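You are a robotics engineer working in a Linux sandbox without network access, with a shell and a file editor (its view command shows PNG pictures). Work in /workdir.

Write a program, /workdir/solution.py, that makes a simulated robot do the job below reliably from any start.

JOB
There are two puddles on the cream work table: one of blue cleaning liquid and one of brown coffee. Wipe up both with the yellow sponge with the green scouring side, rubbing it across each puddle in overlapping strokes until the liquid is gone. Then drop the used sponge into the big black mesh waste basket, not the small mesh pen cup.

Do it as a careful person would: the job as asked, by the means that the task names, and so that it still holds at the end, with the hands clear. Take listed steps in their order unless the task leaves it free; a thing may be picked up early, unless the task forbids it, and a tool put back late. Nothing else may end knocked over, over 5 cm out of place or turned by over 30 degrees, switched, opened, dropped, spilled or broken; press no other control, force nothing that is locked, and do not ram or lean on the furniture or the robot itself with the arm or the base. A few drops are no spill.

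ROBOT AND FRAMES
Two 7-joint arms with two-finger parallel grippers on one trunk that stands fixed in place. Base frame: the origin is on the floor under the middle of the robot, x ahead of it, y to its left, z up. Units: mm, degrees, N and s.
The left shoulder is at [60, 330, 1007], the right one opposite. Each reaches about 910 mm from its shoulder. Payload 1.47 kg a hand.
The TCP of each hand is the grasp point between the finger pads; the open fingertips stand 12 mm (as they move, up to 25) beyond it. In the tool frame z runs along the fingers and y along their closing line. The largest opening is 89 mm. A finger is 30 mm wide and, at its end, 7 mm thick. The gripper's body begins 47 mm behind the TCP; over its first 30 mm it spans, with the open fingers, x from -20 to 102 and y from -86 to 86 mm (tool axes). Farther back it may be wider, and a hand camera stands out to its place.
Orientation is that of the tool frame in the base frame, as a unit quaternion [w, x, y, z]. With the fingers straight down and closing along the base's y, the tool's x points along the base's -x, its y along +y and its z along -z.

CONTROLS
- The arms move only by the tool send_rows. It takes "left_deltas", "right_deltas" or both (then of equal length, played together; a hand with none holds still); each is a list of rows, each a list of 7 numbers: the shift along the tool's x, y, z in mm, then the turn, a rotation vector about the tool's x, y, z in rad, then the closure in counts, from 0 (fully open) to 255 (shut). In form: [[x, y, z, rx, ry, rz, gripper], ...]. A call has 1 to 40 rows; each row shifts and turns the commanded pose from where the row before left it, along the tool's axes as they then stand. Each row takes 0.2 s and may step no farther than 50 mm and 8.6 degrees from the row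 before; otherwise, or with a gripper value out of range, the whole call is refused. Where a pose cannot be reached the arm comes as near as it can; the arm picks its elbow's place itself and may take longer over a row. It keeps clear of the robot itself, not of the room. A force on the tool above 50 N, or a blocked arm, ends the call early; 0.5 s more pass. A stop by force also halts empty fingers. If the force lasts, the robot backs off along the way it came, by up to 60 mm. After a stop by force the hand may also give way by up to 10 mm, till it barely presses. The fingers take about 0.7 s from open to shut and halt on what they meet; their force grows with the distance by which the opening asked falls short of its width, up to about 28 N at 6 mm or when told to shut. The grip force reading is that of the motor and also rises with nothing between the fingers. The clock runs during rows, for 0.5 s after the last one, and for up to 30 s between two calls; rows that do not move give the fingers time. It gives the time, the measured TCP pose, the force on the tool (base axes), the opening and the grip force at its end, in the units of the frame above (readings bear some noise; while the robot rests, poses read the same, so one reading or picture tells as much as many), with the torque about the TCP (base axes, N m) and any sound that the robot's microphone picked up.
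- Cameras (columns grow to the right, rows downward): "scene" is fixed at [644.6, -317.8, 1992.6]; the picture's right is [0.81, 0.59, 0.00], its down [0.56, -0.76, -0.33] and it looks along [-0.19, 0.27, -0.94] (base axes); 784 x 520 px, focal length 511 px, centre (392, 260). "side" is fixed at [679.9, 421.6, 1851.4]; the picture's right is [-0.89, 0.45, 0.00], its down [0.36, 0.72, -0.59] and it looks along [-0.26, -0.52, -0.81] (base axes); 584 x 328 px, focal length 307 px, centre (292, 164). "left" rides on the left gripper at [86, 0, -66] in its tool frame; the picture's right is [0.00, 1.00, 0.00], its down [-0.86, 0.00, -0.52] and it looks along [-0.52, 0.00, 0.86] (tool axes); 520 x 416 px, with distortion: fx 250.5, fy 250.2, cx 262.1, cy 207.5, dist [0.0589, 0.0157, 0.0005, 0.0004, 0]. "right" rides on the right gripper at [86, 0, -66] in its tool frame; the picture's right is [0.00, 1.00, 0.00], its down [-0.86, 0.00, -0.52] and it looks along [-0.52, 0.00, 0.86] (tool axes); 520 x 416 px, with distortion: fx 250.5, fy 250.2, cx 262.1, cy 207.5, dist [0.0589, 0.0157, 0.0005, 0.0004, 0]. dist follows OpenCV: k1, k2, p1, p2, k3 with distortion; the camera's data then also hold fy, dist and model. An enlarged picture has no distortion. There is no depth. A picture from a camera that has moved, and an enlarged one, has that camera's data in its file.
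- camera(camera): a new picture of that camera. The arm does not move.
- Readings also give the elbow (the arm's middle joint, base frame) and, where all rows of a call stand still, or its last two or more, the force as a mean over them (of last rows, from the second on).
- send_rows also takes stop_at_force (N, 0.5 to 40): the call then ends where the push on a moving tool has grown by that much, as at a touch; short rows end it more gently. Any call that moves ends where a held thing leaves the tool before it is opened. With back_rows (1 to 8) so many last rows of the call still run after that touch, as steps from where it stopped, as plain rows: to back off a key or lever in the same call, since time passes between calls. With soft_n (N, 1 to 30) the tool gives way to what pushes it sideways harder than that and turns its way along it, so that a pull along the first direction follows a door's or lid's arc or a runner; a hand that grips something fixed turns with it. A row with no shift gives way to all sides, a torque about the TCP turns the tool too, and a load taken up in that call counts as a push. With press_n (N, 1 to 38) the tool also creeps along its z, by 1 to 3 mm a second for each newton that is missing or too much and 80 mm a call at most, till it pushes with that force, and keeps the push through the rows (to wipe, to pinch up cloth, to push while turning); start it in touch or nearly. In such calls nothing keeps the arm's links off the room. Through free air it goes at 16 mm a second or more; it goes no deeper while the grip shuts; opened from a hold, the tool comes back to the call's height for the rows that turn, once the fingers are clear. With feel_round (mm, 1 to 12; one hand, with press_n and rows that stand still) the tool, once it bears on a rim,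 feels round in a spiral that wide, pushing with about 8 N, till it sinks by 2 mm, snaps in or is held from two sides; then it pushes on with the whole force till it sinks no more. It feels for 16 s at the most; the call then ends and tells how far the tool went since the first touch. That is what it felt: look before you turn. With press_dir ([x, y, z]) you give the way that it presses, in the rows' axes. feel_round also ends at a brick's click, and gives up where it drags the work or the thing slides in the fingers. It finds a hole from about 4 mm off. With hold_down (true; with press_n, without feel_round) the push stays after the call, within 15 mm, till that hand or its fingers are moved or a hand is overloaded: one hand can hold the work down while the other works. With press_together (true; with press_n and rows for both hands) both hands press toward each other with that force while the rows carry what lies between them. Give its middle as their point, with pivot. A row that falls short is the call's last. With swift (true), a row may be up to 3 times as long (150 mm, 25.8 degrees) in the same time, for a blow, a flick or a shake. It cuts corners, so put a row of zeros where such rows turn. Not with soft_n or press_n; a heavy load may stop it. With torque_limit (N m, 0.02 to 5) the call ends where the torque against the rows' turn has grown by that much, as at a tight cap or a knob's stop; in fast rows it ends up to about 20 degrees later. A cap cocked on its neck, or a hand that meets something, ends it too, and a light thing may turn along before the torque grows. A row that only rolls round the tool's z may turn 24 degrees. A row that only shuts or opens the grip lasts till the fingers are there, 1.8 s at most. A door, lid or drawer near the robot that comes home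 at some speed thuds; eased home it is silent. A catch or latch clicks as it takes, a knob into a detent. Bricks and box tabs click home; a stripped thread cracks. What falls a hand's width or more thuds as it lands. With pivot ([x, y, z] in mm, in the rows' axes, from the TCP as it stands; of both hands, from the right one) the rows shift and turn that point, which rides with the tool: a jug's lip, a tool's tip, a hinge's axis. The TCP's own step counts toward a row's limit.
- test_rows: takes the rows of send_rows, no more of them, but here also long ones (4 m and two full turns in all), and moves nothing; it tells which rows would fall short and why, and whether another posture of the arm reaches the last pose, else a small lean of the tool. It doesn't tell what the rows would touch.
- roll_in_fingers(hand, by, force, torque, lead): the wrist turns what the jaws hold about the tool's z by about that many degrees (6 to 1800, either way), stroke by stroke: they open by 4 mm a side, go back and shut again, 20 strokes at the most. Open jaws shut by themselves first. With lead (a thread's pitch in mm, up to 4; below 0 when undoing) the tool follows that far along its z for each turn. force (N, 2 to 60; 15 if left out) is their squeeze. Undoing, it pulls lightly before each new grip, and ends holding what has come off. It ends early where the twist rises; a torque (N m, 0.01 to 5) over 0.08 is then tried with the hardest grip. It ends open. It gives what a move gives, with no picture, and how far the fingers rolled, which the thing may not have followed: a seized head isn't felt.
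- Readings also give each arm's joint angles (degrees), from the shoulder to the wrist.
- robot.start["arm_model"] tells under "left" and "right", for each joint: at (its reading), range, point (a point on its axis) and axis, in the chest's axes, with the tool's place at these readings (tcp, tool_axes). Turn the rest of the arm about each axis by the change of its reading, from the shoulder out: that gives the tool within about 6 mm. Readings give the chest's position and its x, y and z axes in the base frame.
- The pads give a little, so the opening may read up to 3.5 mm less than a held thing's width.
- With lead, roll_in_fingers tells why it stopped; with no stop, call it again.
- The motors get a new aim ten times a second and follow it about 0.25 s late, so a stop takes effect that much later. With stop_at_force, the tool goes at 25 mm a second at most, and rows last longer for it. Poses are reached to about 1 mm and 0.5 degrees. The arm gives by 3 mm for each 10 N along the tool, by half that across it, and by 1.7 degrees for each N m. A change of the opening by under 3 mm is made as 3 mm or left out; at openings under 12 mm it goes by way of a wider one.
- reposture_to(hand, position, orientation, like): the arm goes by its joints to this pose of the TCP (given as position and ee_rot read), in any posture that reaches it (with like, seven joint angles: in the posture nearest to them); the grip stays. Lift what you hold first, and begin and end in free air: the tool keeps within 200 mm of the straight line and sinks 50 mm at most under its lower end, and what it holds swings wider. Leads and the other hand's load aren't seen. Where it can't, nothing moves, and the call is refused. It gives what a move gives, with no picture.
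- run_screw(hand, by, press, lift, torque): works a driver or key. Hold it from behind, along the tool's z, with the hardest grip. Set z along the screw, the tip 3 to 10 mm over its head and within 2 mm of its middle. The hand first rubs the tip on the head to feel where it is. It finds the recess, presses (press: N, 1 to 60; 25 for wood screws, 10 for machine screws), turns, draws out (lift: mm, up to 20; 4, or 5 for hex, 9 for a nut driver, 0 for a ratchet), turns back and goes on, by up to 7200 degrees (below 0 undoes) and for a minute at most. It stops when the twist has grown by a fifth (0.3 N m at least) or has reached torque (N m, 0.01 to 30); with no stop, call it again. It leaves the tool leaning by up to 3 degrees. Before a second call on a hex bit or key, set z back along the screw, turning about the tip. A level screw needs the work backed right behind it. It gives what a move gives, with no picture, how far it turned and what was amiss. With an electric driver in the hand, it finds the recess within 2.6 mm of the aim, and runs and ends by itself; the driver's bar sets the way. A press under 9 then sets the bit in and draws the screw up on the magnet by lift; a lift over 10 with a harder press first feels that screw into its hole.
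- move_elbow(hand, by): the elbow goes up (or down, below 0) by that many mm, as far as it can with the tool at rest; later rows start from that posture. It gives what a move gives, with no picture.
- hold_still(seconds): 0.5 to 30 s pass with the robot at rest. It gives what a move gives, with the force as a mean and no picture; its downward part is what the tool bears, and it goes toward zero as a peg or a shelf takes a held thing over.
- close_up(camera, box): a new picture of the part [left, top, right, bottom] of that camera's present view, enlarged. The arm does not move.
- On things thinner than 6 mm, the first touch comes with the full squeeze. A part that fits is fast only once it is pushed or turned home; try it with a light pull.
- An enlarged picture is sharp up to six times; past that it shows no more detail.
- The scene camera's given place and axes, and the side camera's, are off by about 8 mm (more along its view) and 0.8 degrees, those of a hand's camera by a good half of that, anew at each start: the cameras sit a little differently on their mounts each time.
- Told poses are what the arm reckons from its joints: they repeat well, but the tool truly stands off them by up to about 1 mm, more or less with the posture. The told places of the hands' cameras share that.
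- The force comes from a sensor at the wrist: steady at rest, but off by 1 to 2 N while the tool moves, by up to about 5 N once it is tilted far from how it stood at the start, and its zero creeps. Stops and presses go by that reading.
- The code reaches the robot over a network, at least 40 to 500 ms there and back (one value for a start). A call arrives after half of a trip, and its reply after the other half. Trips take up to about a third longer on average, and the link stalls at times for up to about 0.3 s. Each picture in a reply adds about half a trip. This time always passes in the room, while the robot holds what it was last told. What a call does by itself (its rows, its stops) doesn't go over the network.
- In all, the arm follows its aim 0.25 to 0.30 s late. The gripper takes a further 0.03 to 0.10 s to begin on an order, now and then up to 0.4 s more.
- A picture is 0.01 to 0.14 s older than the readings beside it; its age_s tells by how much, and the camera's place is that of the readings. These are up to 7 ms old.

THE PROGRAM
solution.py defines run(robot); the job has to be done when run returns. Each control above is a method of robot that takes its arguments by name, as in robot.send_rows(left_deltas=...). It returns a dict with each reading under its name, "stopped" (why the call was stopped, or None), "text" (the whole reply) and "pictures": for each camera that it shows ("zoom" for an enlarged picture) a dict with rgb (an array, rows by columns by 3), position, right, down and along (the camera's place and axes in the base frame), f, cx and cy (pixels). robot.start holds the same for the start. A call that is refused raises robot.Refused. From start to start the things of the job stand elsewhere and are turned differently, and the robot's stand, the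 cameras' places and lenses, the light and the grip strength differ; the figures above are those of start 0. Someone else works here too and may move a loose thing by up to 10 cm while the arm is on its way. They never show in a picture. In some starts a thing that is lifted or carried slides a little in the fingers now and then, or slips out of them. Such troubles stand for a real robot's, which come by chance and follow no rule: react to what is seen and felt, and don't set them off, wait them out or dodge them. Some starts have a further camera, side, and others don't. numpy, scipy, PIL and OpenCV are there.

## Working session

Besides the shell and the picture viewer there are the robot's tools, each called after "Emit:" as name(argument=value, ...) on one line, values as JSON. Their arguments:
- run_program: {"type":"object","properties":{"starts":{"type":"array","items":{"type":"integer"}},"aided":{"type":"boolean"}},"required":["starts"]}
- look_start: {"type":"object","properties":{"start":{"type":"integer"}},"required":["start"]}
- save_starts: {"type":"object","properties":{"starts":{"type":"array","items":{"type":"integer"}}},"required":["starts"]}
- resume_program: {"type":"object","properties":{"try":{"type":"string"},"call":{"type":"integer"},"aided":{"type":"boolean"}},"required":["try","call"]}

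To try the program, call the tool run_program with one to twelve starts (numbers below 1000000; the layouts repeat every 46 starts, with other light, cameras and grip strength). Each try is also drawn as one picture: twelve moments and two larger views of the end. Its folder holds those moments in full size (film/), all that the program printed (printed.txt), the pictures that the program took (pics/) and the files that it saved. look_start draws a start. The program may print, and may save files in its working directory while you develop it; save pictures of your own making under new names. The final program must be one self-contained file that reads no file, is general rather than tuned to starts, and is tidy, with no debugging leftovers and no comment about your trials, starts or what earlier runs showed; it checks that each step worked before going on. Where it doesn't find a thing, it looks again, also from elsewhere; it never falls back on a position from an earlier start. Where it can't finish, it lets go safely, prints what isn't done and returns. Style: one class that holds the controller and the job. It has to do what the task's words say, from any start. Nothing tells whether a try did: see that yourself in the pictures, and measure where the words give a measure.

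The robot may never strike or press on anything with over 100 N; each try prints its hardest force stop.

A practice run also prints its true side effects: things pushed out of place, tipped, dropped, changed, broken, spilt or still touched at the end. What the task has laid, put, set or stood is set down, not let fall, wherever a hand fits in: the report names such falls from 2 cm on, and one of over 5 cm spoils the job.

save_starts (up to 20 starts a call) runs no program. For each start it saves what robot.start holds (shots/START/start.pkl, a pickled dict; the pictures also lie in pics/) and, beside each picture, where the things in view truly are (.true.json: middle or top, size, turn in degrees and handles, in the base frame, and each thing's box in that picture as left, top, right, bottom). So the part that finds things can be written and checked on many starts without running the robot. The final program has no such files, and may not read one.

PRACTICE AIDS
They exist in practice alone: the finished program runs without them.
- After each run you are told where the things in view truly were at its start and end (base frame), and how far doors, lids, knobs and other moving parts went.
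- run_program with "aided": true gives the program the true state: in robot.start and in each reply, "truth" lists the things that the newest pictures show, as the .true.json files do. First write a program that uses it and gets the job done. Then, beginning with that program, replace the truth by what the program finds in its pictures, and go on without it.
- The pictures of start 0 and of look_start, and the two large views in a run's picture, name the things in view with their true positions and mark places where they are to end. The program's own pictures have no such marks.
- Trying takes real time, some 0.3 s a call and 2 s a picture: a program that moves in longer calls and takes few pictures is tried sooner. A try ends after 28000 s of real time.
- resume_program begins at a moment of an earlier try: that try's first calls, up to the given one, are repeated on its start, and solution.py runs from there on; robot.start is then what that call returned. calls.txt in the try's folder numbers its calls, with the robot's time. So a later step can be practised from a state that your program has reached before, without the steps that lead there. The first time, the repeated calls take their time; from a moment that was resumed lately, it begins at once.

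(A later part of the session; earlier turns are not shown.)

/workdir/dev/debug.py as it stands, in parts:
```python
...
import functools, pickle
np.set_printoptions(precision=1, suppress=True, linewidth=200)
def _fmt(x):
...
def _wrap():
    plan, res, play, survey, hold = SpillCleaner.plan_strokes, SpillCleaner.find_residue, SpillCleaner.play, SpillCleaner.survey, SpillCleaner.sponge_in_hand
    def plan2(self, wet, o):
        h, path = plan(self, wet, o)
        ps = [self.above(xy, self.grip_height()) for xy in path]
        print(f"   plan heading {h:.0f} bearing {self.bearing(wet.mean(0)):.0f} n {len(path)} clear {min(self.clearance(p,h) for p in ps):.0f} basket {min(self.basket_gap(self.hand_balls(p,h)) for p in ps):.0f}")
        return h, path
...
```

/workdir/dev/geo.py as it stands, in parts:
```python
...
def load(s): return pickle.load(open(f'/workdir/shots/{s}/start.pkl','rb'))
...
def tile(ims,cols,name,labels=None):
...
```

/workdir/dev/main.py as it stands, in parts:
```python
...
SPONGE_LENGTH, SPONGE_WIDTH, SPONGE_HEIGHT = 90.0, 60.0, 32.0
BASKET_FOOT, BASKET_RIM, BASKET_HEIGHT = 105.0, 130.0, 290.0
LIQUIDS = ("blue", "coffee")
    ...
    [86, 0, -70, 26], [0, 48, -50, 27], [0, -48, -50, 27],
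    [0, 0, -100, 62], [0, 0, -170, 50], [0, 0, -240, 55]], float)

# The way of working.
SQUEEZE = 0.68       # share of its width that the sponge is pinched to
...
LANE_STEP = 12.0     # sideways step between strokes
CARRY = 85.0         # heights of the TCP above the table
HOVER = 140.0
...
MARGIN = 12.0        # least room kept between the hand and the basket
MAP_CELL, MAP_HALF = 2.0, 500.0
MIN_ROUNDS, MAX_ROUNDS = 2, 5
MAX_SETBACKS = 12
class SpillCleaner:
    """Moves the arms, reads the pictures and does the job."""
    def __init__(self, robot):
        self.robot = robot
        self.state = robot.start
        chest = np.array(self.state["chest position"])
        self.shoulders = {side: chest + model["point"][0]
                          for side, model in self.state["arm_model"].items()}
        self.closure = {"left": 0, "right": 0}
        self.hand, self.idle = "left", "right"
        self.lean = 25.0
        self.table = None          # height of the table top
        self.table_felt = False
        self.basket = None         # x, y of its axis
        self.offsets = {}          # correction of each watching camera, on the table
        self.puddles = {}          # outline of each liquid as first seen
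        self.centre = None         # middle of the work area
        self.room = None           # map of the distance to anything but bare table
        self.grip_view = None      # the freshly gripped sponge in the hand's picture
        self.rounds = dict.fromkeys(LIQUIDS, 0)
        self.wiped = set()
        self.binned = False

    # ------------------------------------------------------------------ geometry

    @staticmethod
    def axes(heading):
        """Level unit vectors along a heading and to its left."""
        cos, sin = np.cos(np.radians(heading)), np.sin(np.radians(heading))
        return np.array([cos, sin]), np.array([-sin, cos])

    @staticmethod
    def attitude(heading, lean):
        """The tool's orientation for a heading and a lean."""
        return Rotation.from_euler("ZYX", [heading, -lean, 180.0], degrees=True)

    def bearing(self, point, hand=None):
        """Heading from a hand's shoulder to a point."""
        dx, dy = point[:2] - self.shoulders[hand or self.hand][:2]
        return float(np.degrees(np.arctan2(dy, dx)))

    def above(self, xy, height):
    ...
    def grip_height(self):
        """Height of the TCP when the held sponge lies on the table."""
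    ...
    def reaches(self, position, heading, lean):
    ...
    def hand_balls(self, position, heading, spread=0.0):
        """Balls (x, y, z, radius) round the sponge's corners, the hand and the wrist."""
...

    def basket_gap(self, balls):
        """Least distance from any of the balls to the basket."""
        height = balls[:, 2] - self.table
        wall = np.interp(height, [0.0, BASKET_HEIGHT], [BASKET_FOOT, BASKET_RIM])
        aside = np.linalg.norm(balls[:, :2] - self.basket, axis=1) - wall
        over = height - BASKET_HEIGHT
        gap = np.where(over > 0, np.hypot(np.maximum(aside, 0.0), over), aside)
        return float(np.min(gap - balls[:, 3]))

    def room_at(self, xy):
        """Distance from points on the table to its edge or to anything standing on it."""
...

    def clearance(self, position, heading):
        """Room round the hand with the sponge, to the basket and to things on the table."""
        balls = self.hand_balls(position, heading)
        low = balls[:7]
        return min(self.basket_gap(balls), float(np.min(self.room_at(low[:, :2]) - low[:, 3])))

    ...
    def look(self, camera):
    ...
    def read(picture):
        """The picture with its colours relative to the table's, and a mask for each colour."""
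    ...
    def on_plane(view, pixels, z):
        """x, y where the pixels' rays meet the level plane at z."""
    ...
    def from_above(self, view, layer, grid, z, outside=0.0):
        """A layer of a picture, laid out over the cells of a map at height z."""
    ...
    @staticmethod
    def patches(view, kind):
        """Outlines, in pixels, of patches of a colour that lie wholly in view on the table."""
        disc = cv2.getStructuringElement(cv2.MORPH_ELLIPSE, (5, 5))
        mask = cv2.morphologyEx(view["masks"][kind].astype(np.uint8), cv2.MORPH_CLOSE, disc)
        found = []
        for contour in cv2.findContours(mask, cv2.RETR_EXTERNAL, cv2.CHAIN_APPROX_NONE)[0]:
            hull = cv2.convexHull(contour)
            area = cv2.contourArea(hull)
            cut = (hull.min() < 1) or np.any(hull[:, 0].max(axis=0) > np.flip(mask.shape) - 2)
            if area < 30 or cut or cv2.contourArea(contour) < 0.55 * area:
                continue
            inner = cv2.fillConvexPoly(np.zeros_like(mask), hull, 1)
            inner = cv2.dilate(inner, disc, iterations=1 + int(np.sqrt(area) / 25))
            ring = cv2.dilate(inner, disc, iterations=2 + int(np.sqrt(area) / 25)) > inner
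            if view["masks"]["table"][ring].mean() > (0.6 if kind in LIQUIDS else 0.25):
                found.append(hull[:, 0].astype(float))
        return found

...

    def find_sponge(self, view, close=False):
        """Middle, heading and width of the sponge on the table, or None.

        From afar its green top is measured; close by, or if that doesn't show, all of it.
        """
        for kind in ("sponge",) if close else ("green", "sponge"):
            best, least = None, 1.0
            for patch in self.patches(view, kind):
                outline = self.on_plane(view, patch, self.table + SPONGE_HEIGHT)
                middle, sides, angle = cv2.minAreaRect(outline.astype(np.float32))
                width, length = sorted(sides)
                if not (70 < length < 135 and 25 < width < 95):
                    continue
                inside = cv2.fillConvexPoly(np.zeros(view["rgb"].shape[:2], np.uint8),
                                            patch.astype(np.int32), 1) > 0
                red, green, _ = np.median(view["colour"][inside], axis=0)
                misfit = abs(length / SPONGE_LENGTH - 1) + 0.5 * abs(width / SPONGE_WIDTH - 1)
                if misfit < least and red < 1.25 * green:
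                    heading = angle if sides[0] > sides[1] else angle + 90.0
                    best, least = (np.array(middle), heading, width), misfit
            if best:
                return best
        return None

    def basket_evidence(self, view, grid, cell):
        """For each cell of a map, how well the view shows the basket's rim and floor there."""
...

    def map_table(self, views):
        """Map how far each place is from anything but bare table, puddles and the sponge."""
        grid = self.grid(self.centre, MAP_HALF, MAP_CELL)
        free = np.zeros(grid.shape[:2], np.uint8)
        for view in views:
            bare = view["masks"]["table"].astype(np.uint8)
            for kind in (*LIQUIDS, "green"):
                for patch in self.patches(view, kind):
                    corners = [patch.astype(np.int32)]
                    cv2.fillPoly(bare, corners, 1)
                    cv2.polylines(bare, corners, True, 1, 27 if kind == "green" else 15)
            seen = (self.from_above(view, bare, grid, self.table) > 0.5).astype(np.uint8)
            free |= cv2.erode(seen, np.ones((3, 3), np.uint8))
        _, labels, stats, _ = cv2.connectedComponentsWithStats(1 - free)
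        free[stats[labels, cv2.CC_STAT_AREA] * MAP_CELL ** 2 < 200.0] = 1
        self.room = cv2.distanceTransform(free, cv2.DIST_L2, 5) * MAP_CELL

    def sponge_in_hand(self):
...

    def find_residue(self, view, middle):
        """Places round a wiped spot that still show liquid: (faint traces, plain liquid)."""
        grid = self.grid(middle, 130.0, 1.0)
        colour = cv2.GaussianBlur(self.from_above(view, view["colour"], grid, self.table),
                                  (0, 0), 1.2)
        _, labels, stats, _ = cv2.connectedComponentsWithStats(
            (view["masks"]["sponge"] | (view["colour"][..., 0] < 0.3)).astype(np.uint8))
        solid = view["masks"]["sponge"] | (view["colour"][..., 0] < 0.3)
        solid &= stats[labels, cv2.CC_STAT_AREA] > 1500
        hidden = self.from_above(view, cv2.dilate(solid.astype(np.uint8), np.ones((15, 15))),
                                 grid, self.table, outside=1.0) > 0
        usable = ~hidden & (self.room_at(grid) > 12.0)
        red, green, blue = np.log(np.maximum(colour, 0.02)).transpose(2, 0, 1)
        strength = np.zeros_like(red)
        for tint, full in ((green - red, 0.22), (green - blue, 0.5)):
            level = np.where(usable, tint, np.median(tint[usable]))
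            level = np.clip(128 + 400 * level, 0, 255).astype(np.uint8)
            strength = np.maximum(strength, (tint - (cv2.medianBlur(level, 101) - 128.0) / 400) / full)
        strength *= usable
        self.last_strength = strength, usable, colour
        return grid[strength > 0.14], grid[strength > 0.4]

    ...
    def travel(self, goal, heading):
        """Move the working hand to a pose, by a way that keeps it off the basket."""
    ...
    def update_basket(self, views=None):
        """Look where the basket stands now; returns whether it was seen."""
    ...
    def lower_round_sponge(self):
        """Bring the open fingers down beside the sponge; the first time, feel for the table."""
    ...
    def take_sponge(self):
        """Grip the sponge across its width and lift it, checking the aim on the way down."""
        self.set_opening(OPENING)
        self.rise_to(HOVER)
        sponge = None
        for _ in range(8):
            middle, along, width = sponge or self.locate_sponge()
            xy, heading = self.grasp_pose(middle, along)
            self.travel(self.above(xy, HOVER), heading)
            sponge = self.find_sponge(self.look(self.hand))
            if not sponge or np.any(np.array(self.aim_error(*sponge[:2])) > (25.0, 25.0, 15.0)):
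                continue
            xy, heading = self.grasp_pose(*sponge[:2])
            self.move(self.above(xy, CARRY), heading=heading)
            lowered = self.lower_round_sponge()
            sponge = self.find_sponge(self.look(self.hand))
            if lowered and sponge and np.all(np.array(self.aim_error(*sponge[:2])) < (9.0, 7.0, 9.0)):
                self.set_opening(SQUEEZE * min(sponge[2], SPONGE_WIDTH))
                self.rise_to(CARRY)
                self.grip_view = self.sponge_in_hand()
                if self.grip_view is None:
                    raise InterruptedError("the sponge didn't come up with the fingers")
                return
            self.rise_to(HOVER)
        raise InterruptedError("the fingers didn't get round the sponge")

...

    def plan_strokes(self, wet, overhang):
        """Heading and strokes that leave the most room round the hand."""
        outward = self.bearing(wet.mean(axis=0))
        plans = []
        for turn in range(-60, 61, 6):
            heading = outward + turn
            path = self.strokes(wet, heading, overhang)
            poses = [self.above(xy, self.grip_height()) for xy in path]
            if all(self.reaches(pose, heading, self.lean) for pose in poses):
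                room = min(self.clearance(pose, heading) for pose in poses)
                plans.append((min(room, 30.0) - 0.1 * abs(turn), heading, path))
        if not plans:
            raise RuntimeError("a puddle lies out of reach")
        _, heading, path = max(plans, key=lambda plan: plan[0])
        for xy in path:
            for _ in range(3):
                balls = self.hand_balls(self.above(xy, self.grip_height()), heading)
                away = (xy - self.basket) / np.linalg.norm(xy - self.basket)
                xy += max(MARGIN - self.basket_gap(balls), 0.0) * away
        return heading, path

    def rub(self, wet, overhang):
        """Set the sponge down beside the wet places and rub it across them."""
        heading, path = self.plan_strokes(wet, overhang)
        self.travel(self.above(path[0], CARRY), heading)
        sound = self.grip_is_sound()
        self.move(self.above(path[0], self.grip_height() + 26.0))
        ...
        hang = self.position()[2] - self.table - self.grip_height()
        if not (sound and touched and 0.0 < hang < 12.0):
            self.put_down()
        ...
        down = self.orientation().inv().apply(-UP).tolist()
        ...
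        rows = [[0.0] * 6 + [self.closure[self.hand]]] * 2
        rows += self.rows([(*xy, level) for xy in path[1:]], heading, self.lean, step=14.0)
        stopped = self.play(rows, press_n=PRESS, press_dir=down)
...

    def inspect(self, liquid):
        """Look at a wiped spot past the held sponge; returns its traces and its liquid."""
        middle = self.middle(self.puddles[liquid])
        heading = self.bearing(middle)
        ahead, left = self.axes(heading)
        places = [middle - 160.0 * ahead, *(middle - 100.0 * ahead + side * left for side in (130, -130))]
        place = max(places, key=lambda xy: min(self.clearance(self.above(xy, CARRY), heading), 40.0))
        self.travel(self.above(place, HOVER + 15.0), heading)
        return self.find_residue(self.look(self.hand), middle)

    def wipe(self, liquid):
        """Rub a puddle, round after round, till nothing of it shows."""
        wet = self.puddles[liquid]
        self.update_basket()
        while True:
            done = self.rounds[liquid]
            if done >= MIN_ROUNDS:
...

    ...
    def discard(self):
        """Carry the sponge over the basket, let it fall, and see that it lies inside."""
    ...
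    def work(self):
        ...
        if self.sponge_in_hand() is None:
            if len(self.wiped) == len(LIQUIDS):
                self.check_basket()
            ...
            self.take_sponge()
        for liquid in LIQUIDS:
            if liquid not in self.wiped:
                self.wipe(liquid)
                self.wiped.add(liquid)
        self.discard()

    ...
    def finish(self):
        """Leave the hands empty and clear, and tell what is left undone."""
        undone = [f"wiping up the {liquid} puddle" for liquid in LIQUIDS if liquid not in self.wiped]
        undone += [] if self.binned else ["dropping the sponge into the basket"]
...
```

View /workdir/view/a.png

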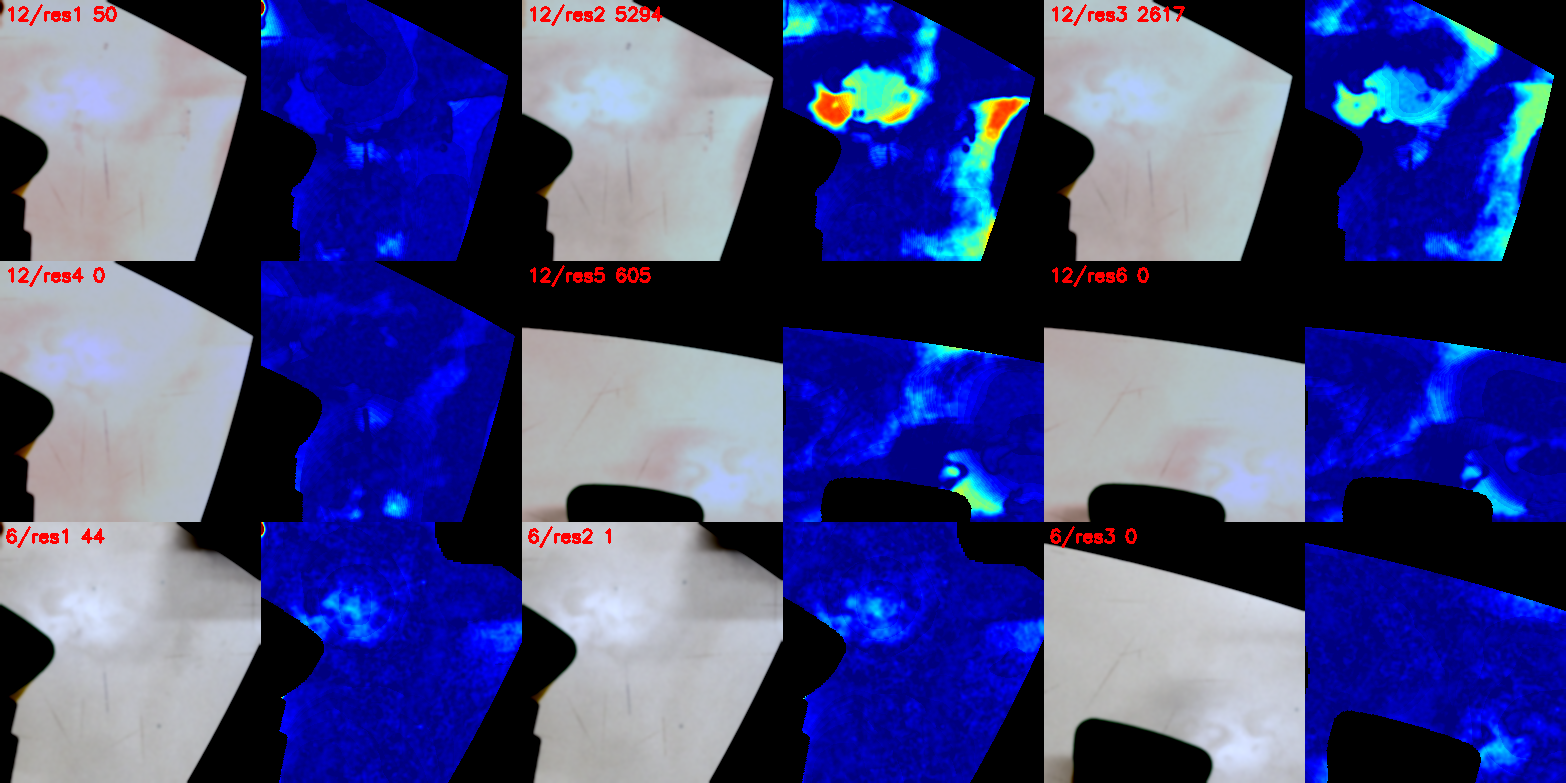

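View /workdir/view/b.png

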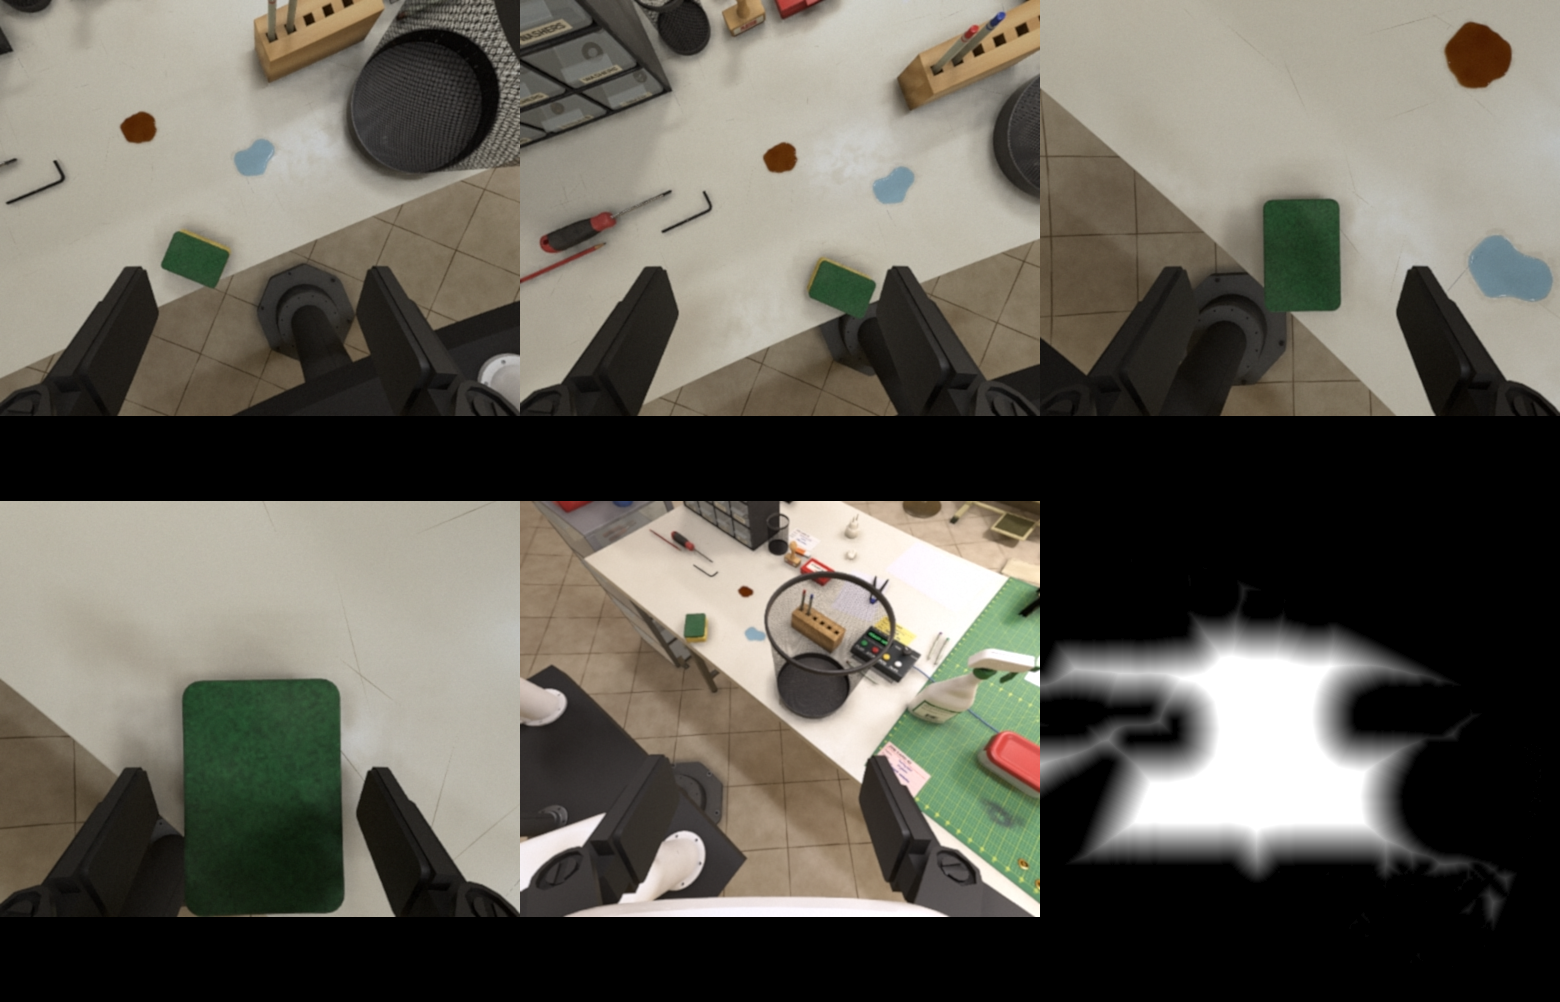

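```bash
cd /workdir/dev; cat > edit.py <<'E'
import re
class Ed:
    def __init__(s,f='/workdir/dev/main.py'): s.f=f;s.s=open(f).read()
    def rep(s,a,b):
        assert s.s.count(a)==1,(s.s.count(a),a); s.s=s.s.replace(a,b)
    def method(s,name,text):
        m=re.search(r'(    @staticmethod\n)?    def '+name+r'\(.*?(?=\n    (?:def |@staticmethod|# ---)|\n\ndef run)',s.s,re.S)
        assert m,name
        s.s=s.s[:m.start()]+(text.strip('\n')+'\n' if text else '')+s.s[m.end()+(0 if text else 1):]
    def save(s): open(s.f,'w').write(s.s)
E
python3 - <<'E'
from edit import Ed
e=Ed()
e.method('basket_gap','''
    def basket_gap(self, balls):
        """Least distance from a set of balls to the basket; sets may be stacked."""
        height = balls[..., 2] - self.table
        wall = np.interp(height, [0.0, BASKET_HEIGHT], [BASKET_FOOT, BASKET_RIM])
        aside = np.linalg.norm(balls[..., :2] - self.basket, axis=-1) - wall
        over = height - BASKET_HEIGHT
        gap = np.where(over > 0, np.hypot(np.maximum(aside, 0.0), over), aside)
        return np.min(gap - balls[..., 3], axis=-1)
''')
e.method('clearance','''
    def clearance(self, places, heading):
        """Room round the hand and sponge with the sponge on the table at each of the places."""
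        middle = np.mean(places, axis=0)
        balls = self.hand_balls(self.above(middle, self.grip_height()), heading)
        balls = balls + np.pad(np.asarray(places) - middle, ((0, 0), (0, 2)))[:, None]
        low = balls[:, :LOW_BALLS]
        room = np.min(self.room_at(low[..., :2]) - low[..., 3], axis=-1)
        return np.minimum(room, self.basket_gap(balls))
''')
e.rep("    [0, 0, -100, 62], [0, 0, -170, 50], [0, 0, -240, 55]], float)\n","    [0, 0, -100, 62], [0, 0, -170, 50], [0, 0, -240, 55]], float)\nLOW_BALLS = 7        # the sponge's corners, the camera and the knuckles\n")
e.rep("MIN_ROUNDS, MAX_ROUNDS = 2, 5","MAX_ROUNDS = 4       # of strokes for one puddle")
e.rep('''    def patches(view, kind):
        """Outlines, in pixels, of patches of a colour that lie wholly in view on the table."""''','''    def patches(view, kind, alone=True):
        """Outlines, in pixels, of patches of a colour; alone: wholly in view, on bare table."""''')
e.rep('''            if area < 30 or cut or cv2.contourArea(contour) < 0.55 * area:''','''            if area < 30 or cv2.contourArea(contour) < 0.55 * area:''')
e.rep('''            if view["masks"]["table"][ring].mean() > (0.6 if kind in LIQUIDS else 0.25):
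''','''            bare = view["masks"]["table"][ring].mean() if ring.any() else 0.0
            if not alone or (not cut and bare > (0.6 if kind in LIQUIDS else 0.25)):
''')
e.method('find_sponge','''
    def find_sponge(self, view, close=False):
        """Middle, heading and width of the sponge on the table, or None.

        Its green top is measured, or all of it if too little of the green shows.
        """
        for kind, least_width in (("green", 45.0), ("sponge", 25.0)):
            best, least = None, 1.0
            for patch in self.patches(view, kind, alone=not close):
                outline = self.on_plane(view, patch, self.table + SPONGE_HEIGHT)
                middle, sides, angle = cv2.minAreaRect(outline.astype(np.float32))
                width, length = sorted(sides)
                if not (70.0 < length < 135.0 and least_width < width < 95.0):
                    continue
                inside = cv2.fillConvexPoly(np.zeros(view["rgb"].shape[:2], np.uint8),
                                            patch.astype(np.int32), 1) > 0
                red, green, _ = np.median(view["colour"][inside], axis=0)
                misfit = abs(length / SPONGE_LENGTH - 1) + 0.5 * abs(width / SPONGE_WIDTH - 1)
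                if misfit < least and red < 1.25 * green:
                    heading = angle if sides[0] > sides[1] else angle + 90.0
                    best, least = (np.array(middle), heading, width), misfit
            if best:
                return best
        return None
''')
e.rep('''            lowered = self.lower_round_sponge()
            sponge = self.find_sponge(self.look(self.hand))''','''            lowered = self.lower_round_sponge()
            sponge = self.find_sponge(self.look(self.hand), close=True)''')
e.method('map_table','''
    def map_table(self, views):
        """Map how far each place is from anything but bare table, puddles and the sponge."""
        grid = self.grid(self.centre, MAP_HALF, MAP_CELL)
        free = np.zeros(grid.shape[:2], np.uint8)
        for view in views:
            bare = view["masks"]["table"].astype(np.uint8)
            for patch in self.patches(view, "green"):
                self.paint(bare, patch, 13)
            seen = (self.from_above(view, bare, grid, self.table) > 0.5).astype(np.uint8)
            free |= cv2.erode(seen, np.ones((3, 3), np.uint8))
        for outline in self.puddles.values():
            self.paint(free, np.fliplr(outline - grid[0, 0]) / MAP_CELL, 8)
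        _, labels, stats, _ = cv2.connectedComponentsWithStats(1 - free)
        free[stats[labels, cv2.CC_STAT_AREA] * MAP_CELL ** 2 < 200.0] = 1
        self.room = cv2.distanceTransform(free, cv2.DIST_L2, 5) * MAP_CELL
''')
e.rep('''    @staticmethod
    def middle(outline):''','''    @staticmethod
    def paint(mask, outline, border):
        """Mark an outline, and a border round it, in a mask."""
        corners = [np.rint(outline).astype(np.int32)]
        cv2.fillPoly(mask, corners, 1)
        cv2.polylines(mask, corners, True, 1, 2 * border + 1)

    @staticmethod
    def middle(outline):''')
e.method('find_residue','''
    def find_residue(self, view, outline):
        """Places of the largest trace of liquid round a wiped puddle; None if it is hidden.

        Liquid both darkens and tints the table; glare and shadows do only one of these.
        """
        middle = self.middle(outline)
        grid = self.grid(middle, 130.0, 1.0)
        solid = view["masks"]["sponge"] | (view["colour"][..., 0] < 0.3)
        _, labels, stats, _ = cv2.connectedComponentsWithStats(solid.astype(np.uint8))
        hand = (solid & (stats[labels, cv2.CC_STAT_AREA] > 1500)).astype(np.uint8)
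        hand = cv2.dilate(hand, np.ones((15, 15), np.uint8))
        usable = self.from_above(view, hand, grid, self.table, outside=1.0) == 0
        usable &= self.room_at(grid) > 10.0
        rows, columns = np.rint(outline - grid[0, 0]).astype(int).clip(0, len(grid) - 1).T
        if usable[rows, columns].mean() < 0.9:
            return None
        colour = self.from_above(view, view["colour"], grid, self.table)
        colour = cv2.GaussianBlur(colour, (0, 0), 1.0)
        filled = np.where(usable[..., None], colour, np.median(colour[usable], axis=0))
        table = cv2.medianBlur(np.clip(200.0 * filled, 1, 255).astype(np.uint8), 121) / 200.0
        red, green, blue = -np.log(np.maximum(colour, 0.02) / table).transpose(2, 0, 1)
        wet = ((red > 0.1) & (red - green > 0.05)) | ((blue > 0.14) & (blue - green > 0.09))
        self.last_strength = np.maximum(np.minimum(red / 0.1, (red - green) / 0.05), np.minimum(blue / 0.14, (blue - green) / 0.09)) * 0.16, usable, colour
        wet &= usable & (np.linalg.norm(grid - middle, axis=-1) < 115.0)
        _, groups = cv2.connectedComponents(cv2.dilate(wet.astype(np.uint8), np.ones((21, 21))))
        sizes = np.bincount(groups[wet], minlength=1)
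        return grid[wet & (groups == sizes.argmax()) & (sizes.max() >= 20)]
''')
e.method('strokes','''
    def strokes(self, wet, heading):
        """The TCP's way, in short steps, for overlapping strokes to and fro across wet places.

        It begins on the dry table before them, covers them once, and once more a little
        wider to take up what was smeared.
        """
        axes = np.array(self.axes(heading))
        low, high = np.min(wet @ axes.T, axis=0), np.max(wet @ axes.T, axis=0)
        length, width = np.clip(high - low, 50.0, 110.0)
        lanes = [(0.0, 12.0)]
        for side, overhang in ((1, 12.0), (-1, 22.0)):
            half = max((width - SPONGE_WIDTH) / 2 + overhang, LANE_STEP)
            count = int(np.ceil(2 * half / LANE_STEP)) + 1
            lanes += [(side * lane, overhang) for lane in np.linspace(-half, half, count)]
        lanes.append((0.0, 22.0))
        corners = [(-(length + SPONGE_LENGTH) / 2 - 8.0, 0.0)]
        for index, (lane, overhang) in enumerate(lanes):
            ends = (-length / 2 - overhang - 10.0, length / 2 + overhang - 20.0)
            corners += [(ends[index % 2], lane), (ends[1 - index % 2], lane)]
        path = [corners[0]]
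        for start, end in zip(corners, corners[1:]):
            count = int(np.ceil(np.linalg.norm(np.subtract(end, start)) / STROKE_STEP))
            path += list(np.linspace(start, end, count + 1)[1:])
        return (np.array(path) + (low + high) / 2) @ axes
''')
e.rep("CARRY = 85.0 ","STROKE_STEP = 14.0   # length of one row of a stroke\nCARRY = 85.0 ")
e.method('plan_strokes','''
    def plan_strokes(self, wet):
        """Heading and strokes that leave the most room, bent round anything still too near."""
        outward = self.bearing(wet.mean(axis=0))
        plans = []
        for turn in range(-60, 61, 4):
            heading = outward + turn
            path = self.strokes(wet, heading)
            farthest = path[np.argmax(path @ self.axes(outward)[0])]
            if self.reaches(self.above(farthest, self.grip_height()), heading, self.lean):
                room = self.clearance(path, heading).min()
                plans.append((min(room, 30.0) - 0.2 * abs(turn), heading, path))
        if not plans:
            raise RuntimeError("a puddle lies out of reach")
        _, heading, path = max(plans, key=lambda plan: plan[0])
        nudges = np.array([(0.0, 0.0), *(3.0 * self.axes(way)[0] for way in range(0, 360, 30))])
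        for _ in range(25):
            room = [np.minimum(self.clearance(path + nudge, heading), MARGIN) for nudge in nudges]
            path = path + nudges[np.argmax(room, axis=0)]
        return heading, path
''')
e.rep("def rub(self, wet, overhang):","def rub(self, wet):")
e.rep("self.plan_strokes(wet, overhang)","self.plan_strokes(wet)")
e.rep("heading, self.lean, step=14.0)","heading, self.lean, step=20.0)")
e.rep("0.0 < hang < 12.0","2.0 < hang < 12.0")
e.method('inspect','''
    def inspect(self, liquid):
        """Look at a wiped puddle past the held sponge; returns the places still wet, or None."""
        middle = self.middle(self.puddles[liquid])
        heading = self.bearing(middle)
        offsets = [(-145.0, 0.0), (-100.0, 125.0), (-100.0, -125.0), (-135.0, 70.0), (-135.0, -70.0)]
        places = middle + np.array(offsets) @ np.array(self.axes(heading))
        room = np.minimum(self.clearance(places, heading), 40.0)
        for place in places[np.argsort(-room, kind="stable")][:2]:
            self.travel(self.above(place, HOVER + 15.0), heading)
            wet = self.find_residue(self.look(self.hand), self.puddles[liquid])
            if wet is not None:
                return wet
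        return None
''')
e.method('wipe','''
    def wipe(self):
        """Rub both puddles, then look at each and rub again wherever liquid still shows."""
        for liquid in LIQUIDS:
            if not self.rounds[liquid]:
                self.rub(self.puddles[liquid])
                self.rounds[liquid] = 1
        for liquid in reversed(LIQUIDS):
            while liquid not in self.clean:
                wet = self.inspect(liquid)
                if wet is not None and len(wet) == 0:
                    self.clean[liquid] = True
                elif self.rounds[liquid] >= MAX_ROUNDS:
                    self.clean[liquid] = False
                else:
                    self.rub(self.puddles[liquid] if wet is None else wet)
                    self.rounds[liquid] += 1
''')
e.rep('''        heading, path = self.plan_strokes(wet)
''','''        self.update_basket()
        heading, path = self.plan_strokes(wet)
''')
e.rep("        self.wiped = set()\n","        self.clean = {}            # for each puddle dealt with, whether it was seen to be gone\n")
e.rep("if len(self.wiped) == len(LIQUIDS):","if len(self.clean) == len(LIQUIDS):")
e.rep('''        for liquid in LIQUIDS:
            if liquid not in self.wiped:
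                self.wipe(liquid)
                self.wiped.add(liquid)
        self.discard()''','''        self.wipe()
        self.discard()''')
e.rep("if liquid not in self.wiped]","if not self.clean.get(liquid)]")
e.save()
d=Ed('/workdir/dev/debug.py')
d.rep('''np.set_printoptions(''','''import builtins
_log = open("log.txt", "w", buffering=1)
def print(*a):
    builtins.print(*a, file=_log)
    if str(a[0]).startswith(("Done", "Not done", "Giving", "Carrying")): builtins.print(str(a[0])[:150])
np.set_printoptions(''')
d.rep('''    def plan2(self, wet, o):
        h, path = plan(self, wet, o)
        ps = [self.above(xy, self.grip_height()) for xy in path]''','''    def plan2(self, wet):
        h, path = plan(self, wet)
        ps = [self.above(xy, self.grip_height()) for xy in path]''')
d.rep("clear {min(self.clearance(p,h) for p in ps):.0f}","clear {self.clearance(path,h).min():.0f}")
d.save()
E
cat > t7.py <<'E'
import sys,glob,pickle,types,os
from geo import *
import main
from scipy.spatial import ConvexHull
def pic(f):
    p={k:(np.array(v) if isinstance(v,list) else v) for k,v in json.load(open(f[:-4]+'.json')).items()}
    p['rgb']=cv2.imread(f)[:,:,::-1].copy();return p
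def circ(m,r=20): a=np.linspace(0,6.28,20);return np.array(m)+r*np.c_[np.cos(a),np.sin(a)]
ims=[];lab=[]
def add(j,p,mid,name):
    r=j.find_residue(j.read(p),circ(mid))
    if r is None: print(name,'hidden');return
    st,us,col=j.last_strength
    a=np.clip((col-0.55)*400,0,255).astype(np.uint8)[::-1,::-1]
    b=cv2.applyColorMap(np.clip(st*800,0,255).astype(np.uint8),cv2.COLORMAP_JET)[:,:,::-1]*us[...,None].astype(np.uint8)
    ims.append(cv2.resize(np.hstack([a,b[::-1,::-1]]),None,fx=.7,fy=.7));lab.append(name+f' {len(r)}')
for f in sorted(glob.glob('/workdir/runs/004_*/res*.pkl')):
    p,mid,table,centre,room=pickle.load(open(f,'rb'))[:5]
    j=main.SpillCleaner(types.SimpleNamespace(start=load(0)));j.table=table;j.centre=centre;j.room=room.astype(np.float32)
    add(j,p,mid,f.split('start')[1][:-4])
j.table=847;j.room[:]=100
for n in (24,33,42): add(j,pic(f'/workdir/runs/003_start1/pics/{n:03}_left.png'),(595,5),str(n))
for n in (63,72,81,90): add(j,pic(f'/workdir/runs/003_start1/pics/{n:03}_left.png'),(715,165),str(n))
tile(ims,4,'/workdir/view/a.png',lab)
E
python3 t7.py
```

```text
(no output)
```

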